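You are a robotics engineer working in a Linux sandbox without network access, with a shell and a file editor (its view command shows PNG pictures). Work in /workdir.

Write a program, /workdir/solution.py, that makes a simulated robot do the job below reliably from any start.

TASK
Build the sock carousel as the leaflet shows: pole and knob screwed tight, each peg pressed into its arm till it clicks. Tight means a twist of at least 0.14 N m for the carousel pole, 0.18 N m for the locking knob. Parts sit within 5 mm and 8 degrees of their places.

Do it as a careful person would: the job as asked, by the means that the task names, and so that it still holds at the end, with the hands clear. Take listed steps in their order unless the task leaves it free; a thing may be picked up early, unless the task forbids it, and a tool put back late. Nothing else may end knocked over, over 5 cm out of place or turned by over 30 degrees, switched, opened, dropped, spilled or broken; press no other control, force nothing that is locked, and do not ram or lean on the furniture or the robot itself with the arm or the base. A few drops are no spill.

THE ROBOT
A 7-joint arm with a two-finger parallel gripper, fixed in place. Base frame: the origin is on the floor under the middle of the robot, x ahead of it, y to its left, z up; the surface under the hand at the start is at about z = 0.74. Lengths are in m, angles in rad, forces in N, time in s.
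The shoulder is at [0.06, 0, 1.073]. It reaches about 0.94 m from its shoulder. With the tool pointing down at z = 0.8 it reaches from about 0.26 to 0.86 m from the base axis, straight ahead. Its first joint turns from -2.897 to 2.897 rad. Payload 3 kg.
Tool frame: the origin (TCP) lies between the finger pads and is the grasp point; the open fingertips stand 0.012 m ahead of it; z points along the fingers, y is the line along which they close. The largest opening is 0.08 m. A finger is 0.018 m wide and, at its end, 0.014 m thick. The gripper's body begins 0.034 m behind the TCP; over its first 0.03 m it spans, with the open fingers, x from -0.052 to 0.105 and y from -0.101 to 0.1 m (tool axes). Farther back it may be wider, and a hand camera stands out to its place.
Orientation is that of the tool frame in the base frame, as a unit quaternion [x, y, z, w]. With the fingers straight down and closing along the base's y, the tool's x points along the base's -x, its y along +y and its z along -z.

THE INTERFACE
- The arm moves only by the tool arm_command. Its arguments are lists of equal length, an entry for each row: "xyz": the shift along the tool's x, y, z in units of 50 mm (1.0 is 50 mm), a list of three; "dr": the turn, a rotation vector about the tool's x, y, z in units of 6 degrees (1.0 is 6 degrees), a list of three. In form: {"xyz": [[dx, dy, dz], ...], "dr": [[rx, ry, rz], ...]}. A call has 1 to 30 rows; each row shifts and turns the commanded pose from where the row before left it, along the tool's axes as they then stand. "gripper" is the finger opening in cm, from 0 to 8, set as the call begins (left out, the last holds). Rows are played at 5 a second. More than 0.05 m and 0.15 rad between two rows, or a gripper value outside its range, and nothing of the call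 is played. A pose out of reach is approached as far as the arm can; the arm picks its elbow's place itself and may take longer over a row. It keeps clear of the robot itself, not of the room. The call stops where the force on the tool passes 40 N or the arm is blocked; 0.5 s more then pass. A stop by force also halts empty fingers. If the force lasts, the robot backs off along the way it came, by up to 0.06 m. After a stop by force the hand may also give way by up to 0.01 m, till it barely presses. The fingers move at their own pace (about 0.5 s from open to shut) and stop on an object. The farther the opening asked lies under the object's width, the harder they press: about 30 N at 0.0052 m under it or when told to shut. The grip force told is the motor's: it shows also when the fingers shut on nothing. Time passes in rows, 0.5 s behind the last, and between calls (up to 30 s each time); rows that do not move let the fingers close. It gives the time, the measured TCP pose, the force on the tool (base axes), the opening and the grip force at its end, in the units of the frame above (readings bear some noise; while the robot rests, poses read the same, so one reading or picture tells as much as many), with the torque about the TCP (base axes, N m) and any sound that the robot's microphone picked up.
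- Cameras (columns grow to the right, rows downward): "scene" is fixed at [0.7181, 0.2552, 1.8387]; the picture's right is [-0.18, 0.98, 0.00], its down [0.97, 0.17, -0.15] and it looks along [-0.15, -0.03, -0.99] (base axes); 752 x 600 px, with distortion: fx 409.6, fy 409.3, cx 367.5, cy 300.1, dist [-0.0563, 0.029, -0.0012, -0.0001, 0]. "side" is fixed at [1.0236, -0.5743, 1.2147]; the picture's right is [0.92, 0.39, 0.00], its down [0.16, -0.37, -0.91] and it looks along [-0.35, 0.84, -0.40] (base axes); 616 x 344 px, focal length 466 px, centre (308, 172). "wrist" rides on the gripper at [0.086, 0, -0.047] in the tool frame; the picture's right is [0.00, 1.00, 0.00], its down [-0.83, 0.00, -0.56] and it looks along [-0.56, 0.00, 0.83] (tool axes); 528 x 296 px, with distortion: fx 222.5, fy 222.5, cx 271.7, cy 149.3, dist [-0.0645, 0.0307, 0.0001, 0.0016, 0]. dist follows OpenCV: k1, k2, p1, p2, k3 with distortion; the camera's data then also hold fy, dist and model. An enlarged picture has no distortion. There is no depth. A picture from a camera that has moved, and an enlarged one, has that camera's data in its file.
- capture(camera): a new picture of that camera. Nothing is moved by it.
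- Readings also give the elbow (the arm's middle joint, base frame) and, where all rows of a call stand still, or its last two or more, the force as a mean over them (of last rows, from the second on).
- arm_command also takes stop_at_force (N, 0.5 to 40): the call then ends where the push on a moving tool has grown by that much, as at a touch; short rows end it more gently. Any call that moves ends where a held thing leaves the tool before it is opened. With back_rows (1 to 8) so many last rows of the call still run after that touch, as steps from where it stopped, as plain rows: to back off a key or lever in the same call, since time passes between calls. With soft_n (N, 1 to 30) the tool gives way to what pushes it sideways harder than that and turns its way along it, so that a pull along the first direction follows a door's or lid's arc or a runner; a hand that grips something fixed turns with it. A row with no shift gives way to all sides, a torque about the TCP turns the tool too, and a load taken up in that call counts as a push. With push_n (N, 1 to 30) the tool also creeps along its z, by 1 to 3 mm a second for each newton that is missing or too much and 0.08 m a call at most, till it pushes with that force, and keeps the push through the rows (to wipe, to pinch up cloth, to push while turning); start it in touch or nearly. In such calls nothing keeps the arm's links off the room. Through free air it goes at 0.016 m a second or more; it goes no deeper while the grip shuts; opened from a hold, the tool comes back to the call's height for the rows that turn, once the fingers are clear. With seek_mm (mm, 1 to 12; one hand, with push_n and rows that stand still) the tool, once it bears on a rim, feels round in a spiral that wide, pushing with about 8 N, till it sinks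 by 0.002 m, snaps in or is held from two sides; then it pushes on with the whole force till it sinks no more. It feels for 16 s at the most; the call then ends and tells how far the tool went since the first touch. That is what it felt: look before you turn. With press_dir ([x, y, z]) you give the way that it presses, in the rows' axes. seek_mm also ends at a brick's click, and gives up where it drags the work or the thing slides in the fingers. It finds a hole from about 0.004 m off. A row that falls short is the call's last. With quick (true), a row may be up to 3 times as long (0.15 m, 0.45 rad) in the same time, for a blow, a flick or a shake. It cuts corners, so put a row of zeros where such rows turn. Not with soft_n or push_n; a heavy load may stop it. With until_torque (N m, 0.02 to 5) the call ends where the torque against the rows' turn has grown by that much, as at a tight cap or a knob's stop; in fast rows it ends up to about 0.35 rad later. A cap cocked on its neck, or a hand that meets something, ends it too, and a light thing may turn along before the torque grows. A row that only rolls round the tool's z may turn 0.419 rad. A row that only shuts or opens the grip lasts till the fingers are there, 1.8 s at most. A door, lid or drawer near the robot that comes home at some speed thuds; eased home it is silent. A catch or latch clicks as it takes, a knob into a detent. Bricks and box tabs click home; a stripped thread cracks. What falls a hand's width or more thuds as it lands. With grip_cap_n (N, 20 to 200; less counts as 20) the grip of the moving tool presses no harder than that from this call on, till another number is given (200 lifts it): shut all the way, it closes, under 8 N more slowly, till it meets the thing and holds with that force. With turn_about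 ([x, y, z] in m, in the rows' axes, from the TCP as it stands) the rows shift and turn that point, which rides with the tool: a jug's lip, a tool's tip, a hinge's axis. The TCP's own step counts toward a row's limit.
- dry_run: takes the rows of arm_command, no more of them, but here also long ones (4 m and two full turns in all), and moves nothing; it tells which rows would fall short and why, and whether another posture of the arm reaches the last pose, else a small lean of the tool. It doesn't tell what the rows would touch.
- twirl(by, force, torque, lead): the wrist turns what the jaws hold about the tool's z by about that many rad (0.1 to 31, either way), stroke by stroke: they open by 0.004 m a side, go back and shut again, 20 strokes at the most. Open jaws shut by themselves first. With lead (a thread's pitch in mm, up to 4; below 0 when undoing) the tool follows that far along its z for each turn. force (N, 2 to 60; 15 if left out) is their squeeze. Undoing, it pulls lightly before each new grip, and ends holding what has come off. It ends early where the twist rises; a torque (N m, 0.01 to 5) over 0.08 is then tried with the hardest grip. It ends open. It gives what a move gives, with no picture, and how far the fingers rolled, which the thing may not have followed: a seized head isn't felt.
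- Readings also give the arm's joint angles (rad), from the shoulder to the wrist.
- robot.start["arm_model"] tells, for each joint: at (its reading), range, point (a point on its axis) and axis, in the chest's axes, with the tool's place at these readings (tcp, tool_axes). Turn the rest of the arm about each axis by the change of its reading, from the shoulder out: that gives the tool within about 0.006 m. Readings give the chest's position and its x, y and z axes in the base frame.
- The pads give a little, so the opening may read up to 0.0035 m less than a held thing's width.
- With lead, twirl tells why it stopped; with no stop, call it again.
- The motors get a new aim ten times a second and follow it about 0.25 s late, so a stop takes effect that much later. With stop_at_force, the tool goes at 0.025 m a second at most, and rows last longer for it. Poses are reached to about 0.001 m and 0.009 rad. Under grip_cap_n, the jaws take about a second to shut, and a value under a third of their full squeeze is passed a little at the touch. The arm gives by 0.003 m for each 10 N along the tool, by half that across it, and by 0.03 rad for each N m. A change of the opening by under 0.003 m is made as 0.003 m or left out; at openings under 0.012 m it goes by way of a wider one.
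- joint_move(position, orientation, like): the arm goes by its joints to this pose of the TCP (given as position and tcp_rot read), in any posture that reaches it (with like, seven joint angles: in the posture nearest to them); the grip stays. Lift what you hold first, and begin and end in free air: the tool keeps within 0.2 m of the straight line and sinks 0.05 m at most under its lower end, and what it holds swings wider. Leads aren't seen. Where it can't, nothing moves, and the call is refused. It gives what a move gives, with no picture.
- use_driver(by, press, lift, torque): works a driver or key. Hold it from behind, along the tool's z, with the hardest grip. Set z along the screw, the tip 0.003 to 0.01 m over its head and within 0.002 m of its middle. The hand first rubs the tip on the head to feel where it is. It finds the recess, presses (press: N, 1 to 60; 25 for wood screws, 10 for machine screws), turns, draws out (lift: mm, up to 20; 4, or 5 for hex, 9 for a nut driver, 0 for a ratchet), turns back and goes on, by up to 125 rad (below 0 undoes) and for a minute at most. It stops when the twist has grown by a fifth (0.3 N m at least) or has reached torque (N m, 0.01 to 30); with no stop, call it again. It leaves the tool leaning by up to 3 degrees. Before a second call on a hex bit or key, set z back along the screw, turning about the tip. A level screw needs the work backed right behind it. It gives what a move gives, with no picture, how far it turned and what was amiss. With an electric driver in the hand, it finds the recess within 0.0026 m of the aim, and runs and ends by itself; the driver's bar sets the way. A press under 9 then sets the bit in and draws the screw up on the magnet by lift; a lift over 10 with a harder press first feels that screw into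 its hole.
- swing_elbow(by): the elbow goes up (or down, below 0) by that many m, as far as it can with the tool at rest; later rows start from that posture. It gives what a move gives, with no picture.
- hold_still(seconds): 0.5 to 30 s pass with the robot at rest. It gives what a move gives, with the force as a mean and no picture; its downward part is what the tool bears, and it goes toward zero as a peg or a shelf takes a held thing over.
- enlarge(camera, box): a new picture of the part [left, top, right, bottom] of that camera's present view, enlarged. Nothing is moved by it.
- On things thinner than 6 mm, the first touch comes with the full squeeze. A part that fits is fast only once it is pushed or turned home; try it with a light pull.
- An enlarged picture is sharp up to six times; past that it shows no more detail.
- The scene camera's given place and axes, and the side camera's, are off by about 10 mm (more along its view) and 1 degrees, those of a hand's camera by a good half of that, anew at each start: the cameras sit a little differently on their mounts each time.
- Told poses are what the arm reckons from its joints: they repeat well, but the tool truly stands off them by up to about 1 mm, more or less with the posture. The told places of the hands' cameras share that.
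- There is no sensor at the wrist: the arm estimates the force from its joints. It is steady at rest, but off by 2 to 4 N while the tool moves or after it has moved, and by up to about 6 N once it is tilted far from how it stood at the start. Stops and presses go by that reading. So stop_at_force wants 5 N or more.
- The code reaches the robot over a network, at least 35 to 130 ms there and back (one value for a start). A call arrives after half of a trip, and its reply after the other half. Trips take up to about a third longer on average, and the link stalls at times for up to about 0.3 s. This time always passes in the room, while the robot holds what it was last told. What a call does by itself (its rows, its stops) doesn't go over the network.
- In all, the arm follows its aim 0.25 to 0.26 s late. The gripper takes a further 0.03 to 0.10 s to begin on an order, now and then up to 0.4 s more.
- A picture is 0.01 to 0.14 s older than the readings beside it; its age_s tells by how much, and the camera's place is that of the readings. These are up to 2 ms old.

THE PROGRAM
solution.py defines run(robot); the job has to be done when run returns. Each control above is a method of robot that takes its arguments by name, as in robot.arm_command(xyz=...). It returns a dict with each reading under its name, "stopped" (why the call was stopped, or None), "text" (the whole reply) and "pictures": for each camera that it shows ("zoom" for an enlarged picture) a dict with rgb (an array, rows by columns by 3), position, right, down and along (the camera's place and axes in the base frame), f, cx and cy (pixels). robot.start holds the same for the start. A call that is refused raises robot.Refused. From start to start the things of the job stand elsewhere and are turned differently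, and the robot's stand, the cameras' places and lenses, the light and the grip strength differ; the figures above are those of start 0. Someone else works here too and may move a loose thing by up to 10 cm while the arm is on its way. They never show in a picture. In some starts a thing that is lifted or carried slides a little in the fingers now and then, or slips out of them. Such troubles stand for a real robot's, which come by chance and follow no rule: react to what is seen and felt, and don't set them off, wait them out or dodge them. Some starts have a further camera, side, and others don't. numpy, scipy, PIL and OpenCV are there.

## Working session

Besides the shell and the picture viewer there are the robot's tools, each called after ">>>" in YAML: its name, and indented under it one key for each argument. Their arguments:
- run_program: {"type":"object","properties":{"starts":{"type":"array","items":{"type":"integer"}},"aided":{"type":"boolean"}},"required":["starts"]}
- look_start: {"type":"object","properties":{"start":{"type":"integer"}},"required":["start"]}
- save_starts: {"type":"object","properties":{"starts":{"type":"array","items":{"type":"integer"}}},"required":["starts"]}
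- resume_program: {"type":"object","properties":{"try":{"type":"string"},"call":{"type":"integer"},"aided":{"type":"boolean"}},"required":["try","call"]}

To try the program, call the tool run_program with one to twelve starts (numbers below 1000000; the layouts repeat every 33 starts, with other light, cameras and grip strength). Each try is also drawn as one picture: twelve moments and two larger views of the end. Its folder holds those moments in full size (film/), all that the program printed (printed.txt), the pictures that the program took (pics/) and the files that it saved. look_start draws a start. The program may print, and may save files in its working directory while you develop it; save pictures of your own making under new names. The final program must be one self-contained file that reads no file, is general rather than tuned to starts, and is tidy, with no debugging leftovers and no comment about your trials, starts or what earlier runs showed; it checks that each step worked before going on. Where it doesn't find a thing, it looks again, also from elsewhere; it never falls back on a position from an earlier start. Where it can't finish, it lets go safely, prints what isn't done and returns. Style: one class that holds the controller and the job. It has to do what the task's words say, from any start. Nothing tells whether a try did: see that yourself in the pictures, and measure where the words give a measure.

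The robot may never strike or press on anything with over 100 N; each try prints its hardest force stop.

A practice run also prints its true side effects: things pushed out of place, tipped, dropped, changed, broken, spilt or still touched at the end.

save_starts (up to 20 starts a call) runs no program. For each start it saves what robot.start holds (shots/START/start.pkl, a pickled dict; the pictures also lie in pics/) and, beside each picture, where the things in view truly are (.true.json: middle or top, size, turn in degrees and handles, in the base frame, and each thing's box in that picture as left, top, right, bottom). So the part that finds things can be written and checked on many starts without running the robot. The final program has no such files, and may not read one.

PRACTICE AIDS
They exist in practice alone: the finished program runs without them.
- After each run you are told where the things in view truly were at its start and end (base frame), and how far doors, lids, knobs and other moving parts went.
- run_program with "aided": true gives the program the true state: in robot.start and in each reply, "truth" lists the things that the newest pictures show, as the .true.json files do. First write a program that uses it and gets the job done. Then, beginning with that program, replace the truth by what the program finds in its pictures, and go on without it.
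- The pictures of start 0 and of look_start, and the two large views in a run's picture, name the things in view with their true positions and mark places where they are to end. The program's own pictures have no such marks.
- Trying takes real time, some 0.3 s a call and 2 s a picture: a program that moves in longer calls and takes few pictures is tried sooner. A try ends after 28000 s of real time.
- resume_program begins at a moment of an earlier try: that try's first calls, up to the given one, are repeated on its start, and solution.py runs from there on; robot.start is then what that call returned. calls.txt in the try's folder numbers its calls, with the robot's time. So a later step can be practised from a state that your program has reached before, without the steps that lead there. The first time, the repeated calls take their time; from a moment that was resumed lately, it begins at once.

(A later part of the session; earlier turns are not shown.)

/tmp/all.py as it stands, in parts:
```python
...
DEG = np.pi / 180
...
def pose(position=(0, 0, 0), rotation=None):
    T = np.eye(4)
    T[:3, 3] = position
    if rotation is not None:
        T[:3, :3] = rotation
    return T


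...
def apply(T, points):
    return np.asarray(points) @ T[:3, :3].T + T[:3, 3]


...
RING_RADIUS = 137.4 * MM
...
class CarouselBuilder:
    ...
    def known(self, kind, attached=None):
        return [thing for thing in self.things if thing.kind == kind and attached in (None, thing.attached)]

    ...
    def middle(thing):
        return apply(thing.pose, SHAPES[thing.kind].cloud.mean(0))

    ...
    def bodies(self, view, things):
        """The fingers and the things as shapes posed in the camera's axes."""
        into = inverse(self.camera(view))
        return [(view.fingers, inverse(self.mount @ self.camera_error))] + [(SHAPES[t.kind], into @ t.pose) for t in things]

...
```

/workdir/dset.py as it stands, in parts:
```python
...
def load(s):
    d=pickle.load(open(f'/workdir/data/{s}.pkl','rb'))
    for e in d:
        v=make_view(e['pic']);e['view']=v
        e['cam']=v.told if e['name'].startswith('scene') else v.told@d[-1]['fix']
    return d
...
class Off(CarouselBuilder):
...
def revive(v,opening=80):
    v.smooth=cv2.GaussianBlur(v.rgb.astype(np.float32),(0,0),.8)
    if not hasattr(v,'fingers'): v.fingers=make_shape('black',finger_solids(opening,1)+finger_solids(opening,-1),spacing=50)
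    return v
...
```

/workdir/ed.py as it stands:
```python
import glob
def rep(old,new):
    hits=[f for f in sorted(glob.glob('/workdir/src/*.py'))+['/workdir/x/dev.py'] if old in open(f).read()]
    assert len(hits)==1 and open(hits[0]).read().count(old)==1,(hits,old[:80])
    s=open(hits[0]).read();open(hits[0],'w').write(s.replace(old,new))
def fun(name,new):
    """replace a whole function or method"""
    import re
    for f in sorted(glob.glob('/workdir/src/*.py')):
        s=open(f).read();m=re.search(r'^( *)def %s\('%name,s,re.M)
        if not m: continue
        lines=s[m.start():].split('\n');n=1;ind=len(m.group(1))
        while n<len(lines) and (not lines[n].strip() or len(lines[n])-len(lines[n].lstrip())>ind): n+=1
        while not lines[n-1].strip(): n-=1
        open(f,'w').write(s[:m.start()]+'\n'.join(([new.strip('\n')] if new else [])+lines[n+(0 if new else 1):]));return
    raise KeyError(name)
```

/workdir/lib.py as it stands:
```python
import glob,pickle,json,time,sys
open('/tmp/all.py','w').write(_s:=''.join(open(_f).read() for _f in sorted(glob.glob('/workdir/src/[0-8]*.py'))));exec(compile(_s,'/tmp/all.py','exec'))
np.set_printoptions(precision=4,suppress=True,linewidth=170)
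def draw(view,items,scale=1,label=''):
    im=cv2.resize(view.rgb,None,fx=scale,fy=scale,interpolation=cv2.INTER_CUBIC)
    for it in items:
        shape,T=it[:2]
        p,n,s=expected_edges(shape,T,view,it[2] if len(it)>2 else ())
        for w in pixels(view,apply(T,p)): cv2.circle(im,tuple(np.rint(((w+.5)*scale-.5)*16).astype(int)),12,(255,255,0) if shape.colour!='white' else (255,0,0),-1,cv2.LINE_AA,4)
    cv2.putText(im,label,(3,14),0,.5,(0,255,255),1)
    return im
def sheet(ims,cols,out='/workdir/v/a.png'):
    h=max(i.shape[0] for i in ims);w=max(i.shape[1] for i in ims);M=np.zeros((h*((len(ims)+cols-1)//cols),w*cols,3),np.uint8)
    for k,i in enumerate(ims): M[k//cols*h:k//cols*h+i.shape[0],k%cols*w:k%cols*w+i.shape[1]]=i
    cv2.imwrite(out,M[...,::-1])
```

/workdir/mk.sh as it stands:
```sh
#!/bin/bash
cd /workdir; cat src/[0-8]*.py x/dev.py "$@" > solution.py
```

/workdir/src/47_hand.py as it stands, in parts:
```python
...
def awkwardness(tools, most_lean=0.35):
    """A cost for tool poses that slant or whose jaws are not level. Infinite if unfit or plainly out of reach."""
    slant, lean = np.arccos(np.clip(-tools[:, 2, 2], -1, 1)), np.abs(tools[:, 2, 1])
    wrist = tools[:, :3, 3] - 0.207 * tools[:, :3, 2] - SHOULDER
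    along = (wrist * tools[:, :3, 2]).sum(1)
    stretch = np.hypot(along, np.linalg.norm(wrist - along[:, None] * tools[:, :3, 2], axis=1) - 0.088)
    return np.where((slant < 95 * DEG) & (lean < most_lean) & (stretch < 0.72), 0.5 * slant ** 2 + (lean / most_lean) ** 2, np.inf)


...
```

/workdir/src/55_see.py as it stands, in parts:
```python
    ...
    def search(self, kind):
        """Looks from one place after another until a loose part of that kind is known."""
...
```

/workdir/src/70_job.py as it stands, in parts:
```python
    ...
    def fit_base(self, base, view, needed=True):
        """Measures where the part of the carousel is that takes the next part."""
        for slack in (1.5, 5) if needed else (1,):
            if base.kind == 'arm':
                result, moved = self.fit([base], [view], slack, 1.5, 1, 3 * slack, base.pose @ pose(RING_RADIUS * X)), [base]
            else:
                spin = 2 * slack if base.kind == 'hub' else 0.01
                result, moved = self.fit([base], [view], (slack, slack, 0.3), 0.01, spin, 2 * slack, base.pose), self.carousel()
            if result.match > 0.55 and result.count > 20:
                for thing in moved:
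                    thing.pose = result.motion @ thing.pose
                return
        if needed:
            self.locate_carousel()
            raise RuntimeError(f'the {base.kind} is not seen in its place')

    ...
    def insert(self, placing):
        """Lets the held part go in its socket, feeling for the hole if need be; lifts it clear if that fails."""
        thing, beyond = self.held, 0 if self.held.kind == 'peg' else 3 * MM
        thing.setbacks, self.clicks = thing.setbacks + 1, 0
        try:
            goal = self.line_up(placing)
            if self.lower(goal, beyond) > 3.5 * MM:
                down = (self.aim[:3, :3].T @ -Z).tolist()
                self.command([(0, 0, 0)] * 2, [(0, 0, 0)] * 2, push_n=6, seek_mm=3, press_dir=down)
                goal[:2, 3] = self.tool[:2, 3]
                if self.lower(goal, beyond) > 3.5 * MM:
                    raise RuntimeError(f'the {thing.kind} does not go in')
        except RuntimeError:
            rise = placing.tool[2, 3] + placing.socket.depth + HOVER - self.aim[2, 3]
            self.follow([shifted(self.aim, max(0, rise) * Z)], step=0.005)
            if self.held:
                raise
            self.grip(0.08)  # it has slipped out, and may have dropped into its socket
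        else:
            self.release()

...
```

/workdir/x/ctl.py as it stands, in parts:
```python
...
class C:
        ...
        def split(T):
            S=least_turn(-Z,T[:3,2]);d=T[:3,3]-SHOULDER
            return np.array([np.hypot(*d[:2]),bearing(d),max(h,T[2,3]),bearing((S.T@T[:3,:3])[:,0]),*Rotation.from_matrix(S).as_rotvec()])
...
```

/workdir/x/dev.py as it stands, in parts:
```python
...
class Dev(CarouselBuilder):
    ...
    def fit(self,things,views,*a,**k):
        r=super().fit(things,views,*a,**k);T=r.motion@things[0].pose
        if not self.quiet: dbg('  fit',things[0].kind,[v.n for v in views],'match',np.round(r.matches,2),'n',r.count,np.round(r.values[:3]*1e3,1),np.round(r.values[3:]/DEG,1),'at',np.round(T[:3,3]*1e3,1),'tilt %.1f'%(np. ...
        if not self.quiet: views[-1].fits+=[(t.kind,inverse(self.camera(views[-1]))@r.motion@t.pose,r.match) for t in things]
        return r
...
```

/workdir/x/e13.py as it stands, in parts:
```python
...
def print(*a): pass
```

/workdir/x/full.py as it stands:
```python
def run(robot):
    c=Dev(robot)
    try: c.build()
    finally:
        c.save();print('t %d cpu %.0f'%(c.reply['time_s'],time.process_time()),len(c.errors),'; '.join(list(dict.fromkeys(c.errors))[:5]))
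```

```bash
cd /workdir && cat > a4.py <<'E'
import glob,re,numpy as np
rows=[]
for f in sorted(glob.glob('runs/029*/debug.txt')+glob.glob('runs/032*/debug.txt')):
    ins=False;held=None
    for l in open(f):
        if l.startswith('> attach'): held=l.split()[2]
        if l.startswith('> insert') and held=='peg': ins=True;r=dict(f=f.split('/')[1][4:],z=[],m=[],seek='',end='')
        if ins and l.startswith('  fit arm ['):
            m=re.search(r'match \[([\d.]+).*? n (\d+).* at \[(.*)\] tilt ([\d.]+)',l)
            r['z'].append(round(float(m.group(3).split()[2])-137*np.sin(np.radians(float(m.group(4)))),1));r['m'].append(float(m.group(1)))
        if ins and 'went since' in l: r['seek']=re.search(r'touch: (\[.*?\])',l).group(1)
        if ins and l.startswith(('> release','!')): ins=False;r['end']=l[:1];rows.append(r)
z=np.array([r['z'][-1] for r in rows if r['z']]);print(len(z),np.percentile(z,[0,5,25,50,75,95,100]))
for r in rows:
    if r['seek'] or r['end']=='!' or abs(r['z'][-1]-np.median(z))>2: print(r)
E
python3 a4.py; sed -n '/def fit(self/,/def fit_resting/p' src/55_see.py; sed -n '/^def align\|^def refine\|^def fit_/,$p' src/40_vision.py | head -70
```

```text
85 [887.6  888.92 891.6  892.2  892.9  893.3  894.1 ]
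{'f': 'start37', 'z': [np.float64(890.1), np.float64(888.4)], 'm': [0.9, 0.87], 'seek': '', 'end': '>'}
{'f': 'start37', 'z': [np.float64(891.4), np.float64(891.2)], 'm': [0.91, 0.91], 'seek': '[-0.0009, -0.0016, -0.0396]', 'end': '>'}
{'f': 'start46', 'z': [np.float64(891.5), np.float64(890.6), np.float64(888.6)], 'm': [1.0, 1.0, 1.0], 'seek': '', 'end': '>'}
{'f': 'start46', 'z': [np.float64(888.8), np.float64(888.7)], 'm': [0.89, 0.9], 'seek': '[-0.0024, 0.0019, -0.0425]', 'end': '>'}
{'f': 'start48', 'z': [np.float64(891.2), np.float64(887.6)], 'm': [0.98, 0.98], 'seek': '', 'end': '>'}
{'f': 'start34', 'z': [np.float64(889.2), np.float64(888.8)], 'm': [0.86, 0.9], 'seek': '[-0.0005, -0.0023, -0.0003]', 'end': '!'}
{'f': 'start34', 'z': [np.float64(889.1), np.float64(889.4)], 'm': [0.92, 0.89], 'seek': '[0.0002, -0.0012, -0.0384]', 'end': '>'}
{'f': 'start43', 'z': [], 'm': [], 'seek': '', 'end': '!'}
{'f': 'start44', 'z': [np.float64(893.2), np.float64(890.6), np.float64(889.9)], 'm': [0.99, 0.96, 0.94], 'seek': '[0.0003, 0.0019, -0.0398]', 'end': '>'}
{'f': 'start47', 'z': [np.float64(892.6), np.float64(889.6)], 'm': [0.97, 0.97], 'seek': '', 'end': '>'}
    def fit(self, things, views, shift, tilt, spin, reach, frame=None):
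        """The motion that lays things on their edges: about shift mm, and tilt and spin degrees in frame's axes.

        A peg's roll about its own axis shows in its outline but matters to nothing else, so it is left out.
        """
        frame = pose(self.middle(things[0])) if frame is None else frame
        pairs = list(itertools.product(things, views))
        chains = [(inverse(self.camera(view)), inverse(frame) @ thing.pose) for thing, view in pairs]
        shapes = OUTLINES if overturned(things[0]) or things[0] is self.held and self.held.kind == 'arm' else SHAPES
        sightings = [(shapes[thing.kind], view, self.bodies(view, self.others(thing))) for thing, view in pairs]
        sigma = [*np.broadcast_to(shift, 3) * MM, *np.broadcast_to(tilt, 2) * DEG, spin * DEG]

        def rolled(roll, play):
            def place(x):
                moved, own = nudged(frame, x), pose(rotation=about_z(roll * DEG + x[6]))
                return [into @ moved @ rest @ own for into, rest in chains]
            return align(sightings, place, sigma + [play * DEG], reach * MM)

        rolls = [(roll, 20) for roll in (5, 50, 90, 130)] if things[0].kind == 'peg' else [(0, 0.01)]
        result = max(itertools.starmap(rolled, rolls), key=lambda option: option.match)
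        result.motion = nudged(frame, result.values) @ inverse(frame)
        return result

    def fit_resting(self, thing, views, slack):
def align(sightings, place, sigma, reach, start=None):
    """Finds the parameters at which shapes best fit the edges in their views.

    sightings: (shape, view, things that may hide it) each; place(parameters): each shape's pose in its
    camera's axes; sigma: how far each parameter may be from zero; reach: how far edges are sought, in m.
    """
    sigma = np.asarray(sigma, float)
    x = np.zeros(len(sigma)) if start is None else start / sigma
    chance = np.random.default_rng(0)
    result = Record(values=x * sigma, match=0.0, matches=np.zeros(len(sightings)), count=0, error=sigma)
    for level, span in enumerate((reach, reach / 3, 0, 0)):
        poses = place(x * sigma)
        varied = [place((x + 0.01 * e) * sigma) for e in np.eye(len(x))]
        sets = []
        for k, (shape, view, others) in enumerate(sightings):
            points, normals, sharp = expected_edges(shape, poses[k], view, others)
            if len(points):
                seen = apply(poses[k], points)
                where = pixels(view, seen)
                scale = view.f / np.median(seen[:, 2])
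                steps = int(np.clip(span * scale, 0, 120)) + 5
                J = np.stack([((pixels(view, apply(v[k], points)) - where) * normals).sum(1) / 0.01 for v in varied], 1)
                strength, slope = edge_profiles(view, where, normals, sharp, shape.colour, steps)
                sets.append(Record(k=k, J=J, strength=strength, slope=slope, steps=steps,
                                   slack=np.hypot(0.7, 0.12 * MM * scale)))
        if not sets:
            return result
        dx = vote(sets, x, chance) if span else np.zeros(len(x))
        for width in (3, 2, 1.5, 1.5):
            H, g = np.eye(len(x)), -x
            for s in sets:
                offset, s.found = nearest_edges(s.strength, s.slope, s.J @ dx, 1.5 * width * s.slack)
                s.miss = (offset - s.J @ dx) / s.slack
                weight = 0.2 * s.found / (1 + (s.miss / width) ** 2) ** 2 / s.slack ** 2
                H, g = H + s.J.T @ (weight[:, None] * s.J), g + s.J.T @ (weight * offset)
            dx = np.linalg.solve(H, g)
        x = x + dx
    good = [(np.abs(s.miss) < 2) & (s.found > 0.25) for s in sets]
    for s, hits in zip(sets, good):
        result.matches[s.k] = hits.mean()
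    result.values, result.error = x * sigma, np.sqrt(np.diag(np.linalg.inv(H))) * sigma
    result.match, result.count = np.concatenate(good).mean(), sum(map(len, good))
    return result


def vote(sets, x, chance):
    """The step in the parameters that lays the most points on edges, by a narrowing random search."""
    every = max(1, sum(len(s.J) for s in sets) // 300)
    stiffness = np.eye(len(x)) + sum((s.J / s.steps).T @ (s.J / s.steps) for s in sets) * 5 / sum(len(s.J) for s in sets)
    scatter = np.linalg.cholesky(np.linalg.inv(stiffness)).T
    best = np.zeros((1, len(x)))
    for size in (1.0, 0.5, 0.25, 0.12, 0.06):
        trials = np.vstack([best, best[chance.integers(len(best), size=500)]
                            + size * chance.normal(size=(500, len(x))) @ scatter])
        score, count = np.zeros(len(trials)), 0
        for s in sets:
            blur = max(1, int(0.12 * size * s.steps))
            strength = cv2.dilate(s.strength[::every].astype(np.float32), np.ones((1, 2 * blur - 1), np.uint8))
            strength = cv2.blur(strength, (2 * blur + 1, 1))
            at = np.rint(s.J[::every] @ trials.T).astype(int) + s.steps
            inside = (at >= 0) & (at <= 2 * s.steps)
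            score += (np.take_along_axis(strength, np.clip(at, 0, 2 * s.steps), 1) * inside).sum(0)
            count += len(strength)
        best = trials[np.argsort(0.004 * ((x + trials) ** 2).sum(1) - score / count)[:12]]
    return best[0]
```

```bash
cd /workdir && cat > a5.py <<'E'
from dset import *
import glob,re
ims=[]
for run in ('032_start34','029_start46','032_start44','029_start48','032_start47','029_start37'):
    L=pickle.load(open(f'runs/{run}/log.pkl','rb'));ins=False;held=None;groups=[]
    for l in open(f'runs/{run}/debug.txt'):
        if l.startswith('> attach'): held=l.split()[2]
        if l.startswith('> insert') and held=='peg': ins=True;g=[]
        if ins and l.startswith('  fit arm ['):
            m=re.search(r'arm \[(\d+)\].* at \[(.*)\] tilt ([\d.]+)',l);g.append((int(m.group(1)),float(m.group(2).split()[2])-137*np.sin(np.radians(float(m.group(3))))))
        if ins and l.startswith(('> release','!')): ins=False;groups.append(g)
    for g in groups:
        if not g or g[-1][1]>890: continue
        for zs in (1.5,0.4):
            T=None;out=[]
            for n,_ in g:
                e=L[n];c=Off(e['error']);c.things=[Record(kind=k,pose=P,attached=False) for k,P in e['things']]
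                c.held=min(c.known('peg'),key=lambda t:np.linalg.norm(c.middle(t)-e['tool'][:3,3]))
                last=L[g[-1][0]]['tool'][:3,3]
                b=min(c.known('arm'),key=lambda t:np.linalg.norm(apply(t.pose,RING_RADIUS*X)-last))
                if T is not None: b.pose=T
                else: out.append(np.round(apply(b.pose,RING_RADIUS*X)*1e3,1).tolist())
                v=revive(e['view']);r=c.fit([b],[v],(1.5,1.5,zs),1.5 if zs>1 else .7,1,4.5,b.pose@pose(RING_RADIUS*X));T=b.pose=r.motion@b.pose
                out.append((np.round(apply(T,RING_RADIUS*X)*1e3,1).tolist(),round(float(r.match),2)))
            print(run,zs,*out)
            if len(ims)<6: ims.append(draw(v,c.bodies(v,[b])[1:],1,run+str(zs)))
sheet(ims,2)
E
OMP_NUM_THREADS=1 python3 a5.py
```

```text
032_start34 1.5 [456.8, 431.8, 893.2] ([457.6, 433.9, 890.2], 0.86) ([457.5, 433.8, 890.7], 0.9)
032_start34 0.4 [456.8, 431.8, 893.2] ([461.3, 435.5, 892.1], 0.79) ([461.3, 435.9, 892.0], 0.89)
032_start34 1.5 [457.5, 433.8, 890.7] ([457.4, 434.0, 891.2], 0.92) ([457.4, 433.6, 891.5], 0.89)
032_start34 0.4 [457.5, 433.8, 890.7] ([456.8, 433.9, 890.9], 0.91) ([456.1, 433.5, 891.1], 0.91)
029_start46 1.5 [455.7, 701.3, 893.2] ([454.3, 704.1, 893.5], 1.0) ([455.2, 703.8, 893.2], 1.0) ([455.1, 704.0, 893.0], 0.99)
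029_start46 0.4 [455.7, 701.3, 893.2] ([454.2, 704.2, 893.2], 1.0) ([455.0, 703.7, 893.2], 0.97) ([454.8, 703.9, 893.2], 1.0)
029_start46 1.5 [310.3, 762.2, 893.2] ([307.4, 761.7, 889.7], 0.89) ([307.5, 761.3, 890.3], 0.88)
029_start46 0.4 [310.3, 762.2, 893.2] ([303.1, 761.8, 892.3], 0.92) ([303.0, 761.4, 892.3], 0.92)
032_start44 1.5 [348.7, 480.4, 893.2] ([350.0, 480.1, 893.3], 0.99) ([350.2, 480.8, 892.4], 0.96) ([350.4, 480.6, 892.3], 0.93)
032_start44 0.4 [348.7, 480.4, 893.2] ([350.0, 480.0, 893.2], 1.0) ([351.1, 481.8, 892.9], 0.96) ([351.5, 481.7, 892.9], 0.95)
029_start48 1.5 [611.7, 582.8, 893.2] ([615.5, 583.0, 894.1], 0.98) ([615.7, 583.2, 893.2], 0.99)
029_start48 0.4 [611.7, 582.8, 893.2] ([616.0, 583.4, 893.3], 0.95) ([615.8, 583.1, 893.2], 0.97)
032_start47 1.5 [484.5, 610.9, 893.2] ([485.8, 611.5, 893.3], 0.97) ([485.7, 611.1, 892.2], 0.97)
032_start47 0.4 [484.5, 610.9, 893.2] ([485.9, 611.5, 893.2], 0.98) ([485.6, 610.4, 893.1], 1.0)
029_start37 1.5 [362.8, 388.8, 893.2] ([364.4, 388.3, 891.8], 0.9) ([364.5, 388.3, 892.2], 0.87)
029_start37 0.4 [362.8, 388.8, 893.2] ([366.0, 389.7, 892.7], 0.91) ([365.8, 389.6, 892.7], 0.91)
```

View /workdir/v/a.png

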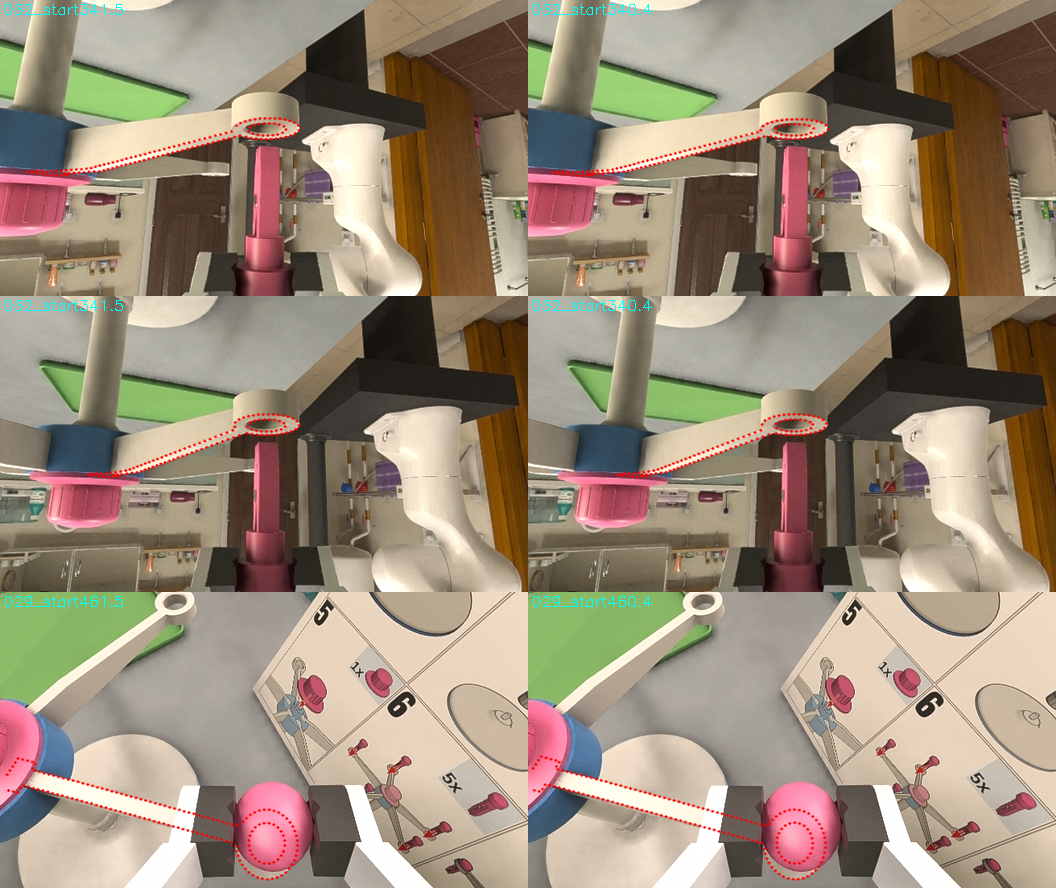

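```bash
cd /workdir && cat > /tmp/e.py <<'E'
from ed import *
rep('''        for slack in (1.5, 5) if needed else (1,):''','''        least = (0.7 if self.held.kind == 'arm' else 0.55) - 0.025 * min(self.failures, 5)
        for slack in (1.5, 5) if needed else (1,):''')
rep("if result.match > 0.55 and result.count > 20:","if result.match > least and result.count > 20:")
rep('''    return np.where((slant < 95 * DEG) & (lean < most_lean) & (stretch < 0.72), 0.5 * slant ** 2 + (lean / most_lean) ** 2, np.inf)''',
'''    cost = 0.5 * slant ** 2 + 6 * np.maximum(slant - 60 * DEG, 0) + (lean / most_lean) ** 2
    return np.where((slant < 95 * DEG) & (lean < most_lean) & (stretch < 0.72), cost, np.inf)''')
rep("push_n=6, seek_mm=3, press_dir=down)","push_n=6, seek_mm=min(2 + thing.setbacks, 4), press_dir=down)")
E
PYTHONPATH=$PYTHONPATH:. python3 /tmp/e.py && ./mk.sh x/full.py
```

```text
(no output)
```

>>> run_program:
  starts: [49,51,52,66,67,68,69,70,71,73,76,78]

```text
start 49: the program ran to its end; ended at 1174 s after 428 calls; force stops 0; side effects: none; picture: runs/035_start49/film.png
truly, at the start (base frame, m): weighted carousel foot middle [0.45, 0.385, 0.761], turned 40.0 degrees; slotted hub middle [0.736, 0.283, 0.764], turned 16.0 degrees; carousel arm middle [0.104, 0.447, 0.755], turned -45.0 degrees; carousel arm middle [0.143, 0.487, 0.755], turned -45.0 degrees; carousel arm middle [0.183, 0.526, 0.755], turned -45.0 degrees; carousel arm middle [0.223, 0.566, 0.755], turned -45.0 degrees; carousel arm middle [0.262, 0.605, 0.755], turned -45.0 degrees; carousel pole middle [0.806, 0.201, 0.83], turned -44.0 degrees; locking knob middle [0.705, 0.187, 0.76], turned -147.0 degrees; swivel peg middle [0.542, 0.17, 0.777], turned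 -44.0 degrees; swivel peg middle [0.578, 0.136, 0.777], turned -44.0 degrees; swivel peg middle [0.789, 0.119, 0.759], turned 48.0 degrees; swivel peg middle [0.789, 0.066, 0.749], turned -30.0 degrees; swivel peg middle [0.672, 0.079, 0.752], turned 81.0 degrees; green arm tray middle [0.183, 0.526, 0.746], turned -45.0 degrees
truly, at the end (base frame, m): weighted carousel foot middle [0.45, 0.385, 0.761], turned 39.0 degrees; slotted hub middle [0.45, 0.385, 0.91], turned 85.0 degrees; carousel arm middle [0.493, 0.315, 0.904], turned -58.0 degrees; carousel arm middle [0.53, 0.404, 0.904], turned 13.0 degrees; carousel arm middle [0.396, 0.323, 0.904], turned -131.0 degrees; carousel arm middle [0.373, 0.416, 0.904], turned 158.0 degrees; carousel arm middle [0.456, 0.467, 0.904], turned 86.0 degrees; carousel pole middle [0.45, 0.385, 0.856], turned -149.0 degrees; locking knob middle [0.45, 0.385, 0.933], turned 69.0 degrees; swivel peg middle [0.46, 0.521, 0.885], turned -9.0 degrees; swivel peg middle [0.583, 0.416, 0.885], turned 1.0 degrees; swivel peg middle [0.323, 0.437, 0.885], turned 47.0 degrees; swivel peg middle [0.521, 0.269, 0.885], turned -146.0 degrees; swivel peg middle [0.361, 0.281, 0.885], turned -35.0 degrees
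The carousel is built.
t 1174 cpu 385 0

start 51: the program ran to its end; ended at 1242 s after 450 calls; force stops 0; side effects: none; picture: runs/035_start51/film.png
truly, at the start (base frame, m): weighted carousel foot middle [0.576, 0.136, 0.761], turned 119.0 degrees; slotted hub middle [0.752, 0.024, 0.764], turned -139.0 degrees; carousel arm middle [0.308, 0.236, 0.755], turned -55.0 degrees; carousel arm middle [0.354, 0.268, 0.755], turned -55.0 degrees; carousel arm middle [0.4, 0.3, 0.755], turned -55.0 degrees; carousel arm middle [0.445, 0.333, 0.755], turned -55.0 degrees; carousel arm middle [0.491, 0.365, 0.755], turned -55.0 degrees; carousel pole middle [0.853, -0.104, 0.76], turned -70.0 degrees; locking knob middle [0.755, -0.148, 0.76], turned 137.0 degrees; swivel peg middle [0.602, -0.102, 0.777], turned -47.0 degrees; swivel peg middle [0.637, -0.139, 0.777], turned -47.0 degrees; swivel peg middle [0.654, -0.201, 0.757], turned 44.0 degrees; swivel peg middle [0.931, -0.172, 0.749], turned 159.0 degrees; swivel peg middle [0.773, -0.082, 0.752], turned 164.0 degrees; green peg tray middle [0.747, -0.103, 0.767], turned -47.0 degrees
truly, at the end (base frame, m): weighted carousel foot middle [0.576, 0.136, 0.761], turned 116.0 degrees; slotted hub middle [0.576, 0.135, 0.91], turned 133.0 degrees; carousel arm middle [0.501, 0.102, 0.904], turned -157.0 degrees; carousel arm middle [0.521, 0.197, 0.904], turned 132.0 degrees; carousel arm middle [0.584, 0.054, 0.904], turned -85.0 degrees; carousel arm middle [0.617, 0.207, 0.904], turned 60.0 degrees; carousel arm middle [0.656, 0.118, 0.904], turned -13.0 degrees; carousel pole middle [0.576, 0.136, 0.856], turned 0.0 degrees; locking knob middle [0.576, 0.136, 0.933],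 turned -61.0 degrees; swivel peg middle [0.71, 0.106, 0.885], turned 67.0 degrees; swivel peg middle [0.645, 0.254, 0.885], turned 31.0 degrees; swivel peg middle [0.451, 0.081, 0.885], turned -52.0 degrees; swivel peg middle [0.589, -0.001, 0.885], turned 65.0 degrees; swivel peg middle [0.485, 0.237, 0.885], turned 41.0 degrees
The carousel is built.
t 1241 cpu 425 0

start 52: the program ran to its end; ended at 937 s after 425 calls; force stops 0; side effects: none; picture: runs/035_start52/film.png
truly, at the start (base frame, m): weighted carousel foot middle [0.511, 0.243, 0.761], turned 66.0 degrees; slotted hub middle [0.759, 0.134, 0.764], turned -13.0 degrees; carousel arm middle [0.212, 0.365, 0.755], turned -39.0 degrees; carousel arm middle [0.247, 0.409, 0.755], turned -39.0 degrees; carousel arm middle [0.282, 0.453, 0.755], turned -39.0 degrees; carousel arm middle [0.317, 0.496, 0.755], turned -39.0 degrees; carousel arm middle [0.352, 0.54, 0.755], turned -39.0 degrees; carousel pole middle [0.833, -0.023, 0.759], turned 107.0 degrees; locking knob middle [0.771, 0.001, 0.76], turned -81.0 degrees; swivel peg middle [0.608, 0.052, 0.777], turned -58.0 degrees; swivel peg middle [0.634, 0.009, 0.777], turned -58.0 degrees; swivel peg middle [0.839, 0.027, 0.752], turned -118.0 degrees; swivel peg middle [0.714, -0.067, 0.752], turned 179.0 degrees; swivel peg middle [0.699, -0.144, 0.759], turned 17.0 degrees; green arm tray middle [0.282, 0.453, 0.746], turned -39.0 degrees
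truly, at the end (base frame, m): weighted carousel foot middle [0.511, 0.243, 0.761], turned 66.0 degrees; slotted hub middle [0.51, 0.244, 0.91], turned -1.0 degrees; carousel arm middle [0.444, 0.196, 0.904], turned -144.0 degrees; carousel arm middle [0.538, 0.321, 0.904], turned 71.0 degrees; carousel arm middle [0.535, 0.165, 0.904], turned -73.0 degrees; carousel arm middle [0.593, 0.243, 0.904], turned 0.0 degrees; carousel arm middle [0.445, 0.293, 0.904], turned 143.0 degrees; carousel pole middle [0.511, 0.243, 0.856], turned 62.0 degrees; locking knob middle [0.511, 0.243, 0.933], turned 174.0 degrees; swivel peg middle [0.556, 0.372, 0.885], turned -167.0 degrees; swivel peg middle [0.647, 0.242, 0.885], turned 54.0 degrees; swivel peg middle [0.4, 0.164, 0.885], turned -55.0 degrees; swivel peg middle [0.402, 0.326, 0.885], turned 49.0 degrees; swivel peg middle [0.551, 0.113, 0.885], turned 8.0 degrees
The carousel is built.
t 937 cpu 225 0

start 66: the program ran to its end; ended at 1353 s after 490 calls; force stops 0; side effects: none; picture: runs/035_start66/film.png
truly, at the start (base frame, m): weighted carousel foot middle [0.609, 0.243, 0.761], turned -83.0 degrees; slotted hub middle [0.846, 0.159, 0.764], turned 114.0 degrees; carousel arm middle [0.318, 0.336, 0.755], turned -30.0 degrees; carousel arm middle [0.346, 0.384, 0.755], turned -30.0 degrees; carousel arm middle [0.374, 0.433, 0.755], turned -30.0 degrees; carousel arm middle [0.403, 0.481, 0.755], turned -30.0 degrees; carousel arm middle [0.431, 0.529, 0.755], turned -30.0 degrees; carousel pole middle [0.923, 0.125, 0.759], turned -148.0 degrees; locking knob middle [0.859, 0.041, 0.76], turned -36.0 degrees; swivel peg middle [0.717, 0.033, 0.777], turned -36.0 degrees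; swivel peg middle [0.758, 0.003, 0.777], turned -36.0 degrees; swivel peg middle [0.916, 0.002, 0.752], turned -105.0 degrees; swivel peg middle [0.865, -0.028, 0.752], turned 61.0 degrees; swivel peg middle [0.947, 0.05, 0.752], turned -22.0 degrees
truly, at the end (base frame, m): weighted carousel foot middle [0.609, 0.243, 0.761], turned -84.0 degrees; slotted hub middle [0.609, 0.243, 0.91], turned 135.0 degrees; carousel arm middle [0.621, 0.162, 0.904], turned -81.0 degrees; carousel arm middle [0.55, 0.301, 0.904], turned 135.0 degrees; carousel arm middle [0.536, 0.206, 0.904], turned -153.0 degrees; carousel arm middle [0.69, 0.231, 0.904], turned -9.0 degrees; carousel arm middle [0.646, 0.317, 0.904], turned 63.0 degrees; carousel pole middle [0.609, 0.243, 0.856], turned -29.0 degrees; locking knob middle [0.609, 0.243, 0.933], turned 99.0 degrees; swivel peg middle [0.671, 0.365, 0.885], turned -127.0 degrees; swivel peg middle [0.744, 0.222, 0.885], turned -158.0 degrees; swivel peg middle [0.511, 0.339, 0.885], turned 90.0 degrees; swivel peg middle [0.487, 0.181, 0.885], turned -62.0 degrees; swivel peg middle [0.629, 0.108, 0.885], turned -19.0 degrees; green peg tray middle [0.861, 0.058, 0.767], turned -36.0 degrees
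The carousel is built.
t 1353 cpu 366 0

start 67: the program ran to its end; ended at 1361 s after 479 calls; force stops 0; side effects: none; picture: runs/035_start67/film.png
truly, at the start (base frame, m): weighted carousel foot middle [0.304, 0.587, 0.761], turned 112.0 degrees; slotted hub middle [0.569, 0.587, 0.764], turned -36.0 degrees; carousel arm middle [0.002, 0.473, 0.755], turned -14.0 degrees; carousel arm middle [0.016, 0.528, 0.755], turned -14.0 degrees; carousel arm middle [0.03, 0.582, 0.755], turned -14.0 degrees; carousel arm middle [0.044, 0.636, 0.755], turned -14.0 degrees; carousel arm middle [0.057, 0.69, 0.755], turned -14.0 degrees; carousel pole middle [0.663, 0.561, 0.759], turned -149.0 degrees; locking knob middle [0.629, 0.499, 0.76], turned -17.0 degrees; swivel peg middle [0.498, 0.446, 0.777], turned -17.0 degrees; swivel peg middle [0.546, 0.431, 0.777], turned -17.0 degrees; swivel peg middle [0.703, 0.482, 0.752], turned 169.0 degrees; swivel peg middle [0.594, 0.453, 0.753], turned 96.0 degrees; swivel peg middle [0.604, 0.4, 0.753], turned 45.0 degrees
truly, at the end (base frame, m): weighted carousel foot middle [0.305, 0.585, 0.761], turned 107.0 degrees; slotted hub middle [0.304, 0.585, 0.91], turned 38.0 degrees; carousel arm middle [0.222, 0.579, 0.904], turned -175.0 degrees; carousel arm middle [0.282, 0.506, 0.904], turned -105.0 degrees; carousel arm middle [0.274, 0.662, 0.904], turned 112.0 degrees; carousel arm middle [0.372, 0.539, 0.904], turned -34.0 degrees; carousel arm middle [0.368, 0.636, 0.904], turned 39.0 degrees; carousel pole middle [0.305, 0.585, 0.856], turned -5.0 degrees; locking knob middle [0.305, 0.585, 0.933], turned 93.0 degrees; swivel peg middle [0.254, 0.712, 0.885], turned 55.0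 degrees; swivel peg middle [0.411, 0.671, 0.885], turned -163.0 degrees; swivel peg middle [0.417, 0.508, 0.885], turned 16.0 degrees; swivel peg middle [0.168, 0.575, 0.885], turned 92.0 degrees; swivel peg middle [0.268, 0.453, 0.885], turned -172.0 degrees
The carousel is built.
t 1361 cpu 489 0

start 68: the program ran to its end; ended at 1174 s after 450 calls; force stops 0; side effects: none; picture: runs/035_start68/film.png
truly, at the start (base frame, m): weighted carousel foot middle [0.344, 0.492, 0.761], turned -91.0 degrees; slotted hub middle [0.526, 0.572, 0.76], turned -24.0 degrees; carousel arm middle [0.053, 0.414, 0.755], turned -3.0 degrees; carousel arm middle [0.056, 0.47, 0.755], turned -3.0 degrees; carousel arm middle [0.059, 0.525, 0.755], turned -3.0 degrees; carousel arm middle [0.062, 0.581, 0.755], turned -3.0 degrees; carousel arm middle [0.065, 0.637, 0.755], turned -3.0 degrees; carousel pole middle [0.733, 0.461, 0.759], turned 150.0 degrees; locking knob middle [0.779, 0.39, 0.76], turned -101.0 degrees; swivel peg middle [0.573, 0.322, 0.777], turned -9.0 degrees; swivel peg middle [0.622, 0.314, 0.777], turned -9.0 degrees; swivel peg middle [0.708, 0.413, 0.752], turned 24.0 degrees; swivel peg middle [0.752, 0.338, 0.752], turned 2.0 degrees; swivel peg middle [0.702, 0.352, 0.752], turned 34.0 degrees; green arm tray middle [0.059, 0.525, 0.746], turned -3.0 degrees
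truly, at the end (base frame, m): weighted carousel foot middle [0.344, 0.492, 0.761], turned -92.0 degrees; slotted hub middle [0.344, 0.492, 0.91], turned 162.0 degrees; carousel arm middle [0.266, 0.518, 0.904], turned 162.0 degrees; carousel arm middle [0.295, 0.426, 0.904], turned -127.0 degrees; carousel arm middle [0.422, 0.517, 0.904], turned 18.0 degrees; carousel arm middle [0.392, 0.425, 0.904], turned -54.0 degrees; carousel arm middle [0.344, 0.575, 0.904], turned 90.0 degrees; carousel pole middle [0.344, 0.492, 0.856], turned 0.0 degrees; locking knob middle [0.344, 0.492, 0.933], turned 73.0 degrees; swivel peg middle [0.344, 0.629, 0.885], turned 23.0 degrees; swivel peg middle [0.474, 0.534, 0.885], turned 176.0 degrees; swivel peg middle [0.214, 0.534, 0.885], turned 109.0 degrees; swivel peg middle [0.262, 0.383, 0.885], turned 171.0 degrees; swivel peg middle [0.423, 0.381, 0.885], turned 36.0 degrees
The carousel is built.
t 1173 cpu 385 1 travel@1093: the peg is not in the fingers

start 69: the program did not end by itself; ended at 837 s after 378 calls; force stops 0; side effects: none; picture: runs/035_start69/film.png
truly, at the start (base frame, m): weighted carousel foot middle [0.442, 0.372, 0.761], turned 133.0 degrees; slotted hub middle [0.669, 0.248, 0.764], turned -50.0 degrees; carousel arm middle [0.212, 0.47, 0.755], turned -33.0 degrees; carousel arm middle [0.242, 0.517, 0.755], turned -33.0 degrees; carousel arm middle [0.273, 0.563, 0.755], turned -33.0 degrees; carousel arm middle [0.304, 0.61, 0.755], turned -33.0 degrees; carousel arm middle [0.334, 0.657, 0.755], turned -33.0 degrees; carousel pole middle [0.743, 0.141, 0.759], turned 96.0 degrees; locking knob middle [0.631, 0.138, 0.76], turned -50.0 degrees; swivel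 peg middle [0.491, 0.164, 0.777], turned -50.0 degrees; swivel peg middle [0.524, 0.126, 0.777], turned -50.0 degrees; swivel peg middle [0.685, 0.178, 0.752], turned 118.0 degrees; swivel peg middle [0.63, 0.063, 0.752], turned 122.0 degrees; swivel peg middle [0.665, 0.057, 0.753], turned 154.0 degrees; green arm tray middle [0.273, 0.563, 0.746], turned -33.0 degrees; green peg tray middle [0.636, 0.155, 0.767], turned -50.0 degrees
truly, at the end (base frame, m): weighted carousel foot middle [0.442, 0.372, 0.761], turned 132.0 degrees; slotted hub middle [0.442, 0.372, 0.91], turned 9.0 degrees; carousel arm middle [0.369, 0.41, 0.904], turned 152.0 degrees; carousel arm middle [0.524, 0.384, 0.904], turned 9.0 degrees; carousel arm middle [0.384, 0.314, 0.904], turned -135.0 degrees; carousel arm middle [0.479, 0.299, 0.904], turned -63.0 degrees; carousel arm middle [0.456, 0.453, 0.904], turned 81.0 degrees; carousel pole middle [0.442, 0.372, 0.856], turned 29.0 degrees; locking knob middle [0.442, 0.372, 0.933], turned 96.0 degrees; swivel peg middle [0.577, 0.392, 0.885], turned 1.0 degrees; swivel peg middle [0.465, 0.507, 0.885], turned -16.0 degrees; swivel peg middle [0.321, 0.435, 0.885], turned 65.0 degrees; swivel peg middle [0.63, 0.063, 0.752], turned 120.0 degrees; swivel peg middle [0.504, 0.25, 0.885], turned -110.0 degrees

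start 70: the program ran to its end; ended at 1604 s after 523 calls; force stops 1, the hardest at 40 N; side effects: none; picture: runs/035_start70/film.png
truly, at the start (base frame, m): weighted carousel foot middle [0.479, 0.314, 0.761], turned -95.0 degrees; slotted hub middle [0.684, 0.193, 0.764], turned 63.0 degrees; carousel arm middle [0.146, 0.358, 0.755], turned -40.0 degrees; carousel arm middle [0.182, 0.401, 0.755], turned -40.0 degrees; carousel arm middle [0.218, 0.443, 0.755], turned -40.0 degrees; carousel arm middle [0.254, 0.486, 0.755], turned -40.0 degrees; carousel arm middle [0.29, 0.529, 0.755], turned -40.0 degrees; carousel pole middle [0.745, 0.12, 0.759], turned 38.0 degrees; locking knob middle [0.655, 0.078, 0.76], turned -113.0 degrees; swivel peg middle [0.524, 0.094, 0.777], turned -33.0 degrees; swivel peg middle [0.566, 0.066, 0.777], turned -33.0 degrees; swivel peg middle [0.731, -0.016, 0.76], turned -128.0 degrees; swivel peg middle [0.687, 0.004, 0.752], turned -72.0 degrees; swivel peg middle [0.757, 0.025, 0.759], turned -138.0 degrees; green arm tray middle [0.218, 0.444, 0.746], turned -40.0 degrees
truly, at the end (base frame, m): weighted carousel foot middle [0.48, 0.314, 0.761], turned -101.0 degrees; slotted hub middle [0.48, 0.313, 0.91], turned 66.0 degrees; carousel arm middle [0.419, 0.369, 0.904], turned 138.0 degrees; carousel arm middle [0.409, 0.273, 0.904], turned -150.0 degrees; carousel arm middle [0.496, 0.233, 0.904], turned -78.0 degrees; carousel arm middle [0.562, 0.305, 0.904], turned -6.0 degrees; carousel arm middle [0.514, 0.388, 0.904], turned 66.0 degrees; carousel pole middle [0.48, 0.314, 0.856], turned 24.0 degrees; locking knob middle [0.48, 0.314, 0.933], turned -106.0 degrees; swivel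 peg middle [0.616, 0.3, 0.885], turned 23.0 degrees; swivel peg middle [0.536, 0.438, 0.885], turned 86.0 degrees; swivel peg middle [0.507, 0.179, 0.885], turned -26.0 degrees; swivel peg middle [0.361, 0.245, 0.885], turned -117.0 degrees; swivel peg middle [0.379, 0.406, 0.885], turned 64.0 degrees
The carousel is built.
t 1604 cpu 644 5 insert@341: the arm does not go in; pick@1164: the fingers did not close on the peg; pick@1285: the fingers met something; pick@1372: the fingers met something; pick@1456: the peg had to be pushed free

start 71: the program ran to its end; ended at 1428 s after 503 calls; force stops 0; side effects: none; picture: runs/035_start71/film.png
truly, at the start (base frame, m): weighted carousel foot middle [0.581, 0.304, 0.761], turned 55.0 degrees; slotted hub middle [0.809, 0.149, 0.764], turned 135.0 degrees; carousel arm middle [0.287, 0.37, 0.755], turned -22.0 degrees; carousel arm middle [0.308, 0.421, 0.755], turned -22.0 degrees; carousel arm middle [0.33, 0.473, 0.755], turned -22.0 degrees; carousel arm middle [0.351, 0.525, 0.755], turned -22.0 degrees; carousel arm middle [0.372, 0.577, 0.755], turned -22.0 degrees; carousel pole middle [0.961, 0.075, 0.83], turned -132.0 degrees; locking knob middle [0.893, 0.033, 0.76], turned -71.0 degrees; swivel peg middle [0.689, 0.048, 0.777], turned -38.0 degrees; swivel peg middle [0.729, 0.018, 0.777], turned -38.0 degrees; swivel peg middle [0.84, -0.022, 0.752], turned 147.0 degrees; swivel peg middle [0.794, 0.035, 0.752], turned 61.0 degrees; swivel peg middle [0.839, -0.074, 0.752], turned 95.0 degrees
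truly, at the end (base frame, m): weighted carousel foot middle [0.578, 0.3, 0.761], turned 50.0 degrees; slotted hub middle [0.578, 0.3, 0.91], turned 141.0 degrees; carousel arm middle [0.6, 0.221, 0.904], turned -74.0 degrees; carousel arm middle [0.509, 0.256, 0.904], turned -147.0 degrees; carousel arm middle [0.66, 0.295, 0.904], turned -4.0 degrees; carousel arm middle [0.513, 0.352, 0.904], turned 142.0 degrees; carousel arm middle [0.607, 0.377, 0.904], turned 69.0 degrees; carousel pole middle [0.578, 0.3, 0.856], turned 46.0 degrees; locking knob middle [0.578, 0.3, 0.933], turned 155.0 degrees; swivel peg middle [0.627, 0.428, 0.885], turned 72.0 degrees; swivel peg middle [0.714, 0.291, 0.885], turned 113.0 degrees; swivel peg middle [0.47, 0.385, 0.885], turned 3.0 degrees; swivel peg middle [0.615, 0.169, 0.885], turned -23.0 degrees; swivel peg middle [0.463, 0.227, 0.885], turned 139.0 degrees; green peg tray middle [0.831, 0.07, 0.767], turned -37.0 degrees
The carousel is built.
t 1427 cpu 355 1 pick@1251: the peg had to be pushed free

start 73: the program ran to its end; ended at 1301 s after 464 calls; force stops 0; side effects: none; picture: runs/035_start73/film.png
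truly, at the start (base frame, m): weighted carousel foot middle [0.484, 0.411, 0.761], turned 4.0 degrees; slotted hub middle [0.716, 0.292, 0.764], turned 85.0 degrees; carousel arm middle [0.179, 0.394, 0.755], turned -33.0 degrees; carousel arm middle [0.21, 0.441, 0.755], turned -33.0 degrees; carousel arm middle [0.24, 0.488, 0.755], turned -33.0 degrees; carousel arm middle [0.271, 0.535, 0.755], turned -33.0 degrees; carousel arm middle [0.302, 0.582, 0.755], turned -33.0 degrees; carousel pole middle [0.843, 0.233, 0.83], turned -36.0 degrees; locking knob middle [0.755, 0.176, 0.76], turned 33.0 degrees; swivel peg middle [0.585, 0.167, 0.777], turned -36.0 degrees; swivel peg middle [0.625, 0.137, 0.777], turned -36.0 degrees; swivel peg middle [0.802, 0.121, 0.752], turned -144.0 degrees; swivel peg middle [0.84, 0.172, 0.752], turned -141.0 degrees; swivel peg middle [0.72, 0.039, 0.752], turned -35.0 degrees; green arm tray middle [0.24, 0.488, 0.746], turned -33.0 degrees
truly, at the end (base frame, m): weighted carousel foot middle [0.484, 0.41, 0.761], turned 4.0 degrees; slotted hub middle [0.484, 0.41, 0.91], turned 83.0 degrees; carousel arm middle [0.409, 0.445, 0.904], turned 156.0 degrees; carousel arm middle [0.524, 0.339, 0.904], turned -61.0 degrees; carousel arm middle [0.428, 0.35, 0.904], turned -133.0 degrees; carousel arm middle [0.494, 0.492, 0.904], turned 83.0 degrees; carousel arm middle [0.564, 0.426, 0.904], turned 11.0 degrees; carousel pole middle [0.484, 0.41, 0.856], turned 173.0 degrees; locking knob middle [0.484, 0.41, 0.933], turned 151.0 degrees; swivel peg middle [0.618, 0.437, 0.885], turned 133.0 degrees; swivel peg middle [0.501, 0.546, 0.885], turned 154.0 degrees; swivel peg middle [0.359, 0.468, 0.885], turned 112.0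 degrees; swivel peg middle [0.551, 0.291, 0.885], turned 7.0 degrees; swivel peg middle [0.391, 0.31, 0.885], turned -27.0 degrees
The carousel is built.
t 1300 cpu 357 2 pick@1087: the fingers met something; pick@1126: the peg had to be pushed free

start 76: the program ran to its end; ended at 1140 s after 464 calls; force stops 0; side effects: none; picture: runs/035_start76/film.png
truly, at the start (base frame, m): weighted carousel foot middle [0.633, 0.331, 0.761], turned -121.0 degrees; slotted hub middle [0.864, 0.213, 0.764], turned -99.0 degrees; carousel arm middle [0.349, 0.476, 0.755], turned -53.0 degrees; carousel arm middle [0.394, 0.509, 0.755], turned -53.0 degrees; carousel arm middle [0.439, 0.542, 0.755], turned -53.0 degrees; carousel arm middle [0.484, 0.576, 0.755], turned -53.0 degrees; carousel arm middle [0.529, 0.609, 0.755], turned -53.0 degrees; carousel pole middle [0.918, 0.074, 0.759], turned 80.0 degrees; locking knob middle [0.809, 0.089, 0.76], turned -139.0 degrees; swivel peg middle [0.687, 0.112, 0.777], turned -57.0 degrees; swivel peg middle [0.714, 0.07, 0.777], turned -57.0 degrees; swivel peg middle [0.845, -0.036, 0.756], turned 117.0 degrees; swivel peg middle [0.768, -0.014, 0.777], turned -57.0 degrees; swivel peg middle [0.86, 0.025, 0.752], turned 99.0 degrees; green arm tray middle [0.439, 0.542, 0.746], turned -53.0 degrees
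truly, at the end (base frame, m): weighted carousel foot middle [0.633, 0.331, 0.761], turned -121.0 degrees; slotted hub middle [0.633, 0.33, 0.91], turned -144.0 degrees; carousel arm middle [0.567, 0.379, 0.904], turned 144.0 degrees; carousel arm middle [0.715, 0.331, 0.904], turned 1.0 degrees; carousel arm middle [0.567, 0.282, 0.904], turned -144.0 degrees; carousel arm middle [0.658, 0.252, 0.904], turned -72.0 degrees; carousel arm middle [0.659, 0.408, 0.904], turned 72.0 degrees; carousel pole middle [0.633, 0.331, 0.856], turned -45.0 degrees; locking knob middle [0.633, 0.331, 0.933], turned 55.0 degrees; swivel peg middle [0.523, 0.249, 0.885], turned -86.0 degrees; swivel peg middle [0.676, 0.46, 0.885], turned -142.0 degrees; swivel peg middle [0.675, 0.2, 0.885], turned -49.0 degrees; swivel peg middle [0.77, 0.332, 0.885], turned 107.0 degrees; swivel peg middle [0.522, 0.411, 0.885], turned 129.0 degrees
The carousel is built.
t 1139 cpu 357 3 pick@278: the arm is not in the fingers; pick@421: the arm is not in the fingers; travel@1025: there is no free way for the hand

start 78: the program ran to its end; ended at 1108 s after 452 calls; force stops 0; side effects: none; picture: runs/035_start78/film.png
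truly, at the start (base frame, m): weighted carousel foot middle [0.598, 0.294, 0.761], turned -176.0 degrees; slotted hub middle [0.778, 0.214, 0.764], turned 78.0 degrees; carousel arm middle [0.315, 0.307, 0.755], turned -7.0 degrees; carousel arm middle [0.322, 0.363, 0.755], turned -7.0 degrees; carousel arm middle [0.329, 0.418, 0.755], turned -7.0 degrees; carousel arm middle [0.336, 0.474, 0.755], turned -7.0 degrees; carousel arm middle [0.344, 0.53, 0.755], turned -7.0 degrees; carousel pole middle [0.907, 0.092, 0.759], turned 55.0 degrees; locking knob middle [0.853, 0.142, 0.76], turned 68.0 degrees; swivel peg middle [0.648, 0.072, 0.777], turned -34.0 degrees; swivel peg middle [0.69, 0.044, 0.777], turned -34.0 degrees; swivel peg middle [0.869, 0.019, 0.756], turned 130.0 degrees; swivel peg middle [0.81, 0.056, 0.752], turned 165.0 degrees; swivel peg middle [0.885, -0.054, 0.748], turned 154.0 degrees; green arm tray middle [0.329, 0.418, 0.746], turned -7.0 degrees
truly, at the end (base frame, m): weighted carousel foot middle [0.598, 0.294, 0.761], turned -178.0 degrees; slotted hub middle [0.598, 0.294, 0.91], turned -151.0 degrees; carousel arm middle [0.633, 0.368, 0.904], turned 65.0 degrees; carousel arm middle [0.68, 0.285, 0.904], turned -6.0 degrees; carousel arm middle [0.527, 0.253, 0.904], turned -150.0 degrees; carousel arm middle [0.538, 0.35, 0.904], turned 138.0 degrees; carousel arm middle [0.613, 0.213, 0.904], turned -79.0 degrees; carousel pole middle [0.598, 0.294, 0.856], turned -46.0 degrees; locking knob middle [0.598, 0.294, 0.933], turned -110.0 degrees; swivel peg middle [0.656, 0.418, 0.885], turned 38.0 degrees; swivel peg middle [0.734, 0.279, 0.885], turned 16.0 degrees; swivel peg middle [0.498, 0.387, 0.885], turned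 -175.0 degrees; swivel peg middle [0.623, 0.16, 0.885], turned 1.0 degrees; swivel peg middle [0.479, 0.226, 0.885], turned -75.0 degrees
The carousel is built.
t 1108 cpu 286 0
```

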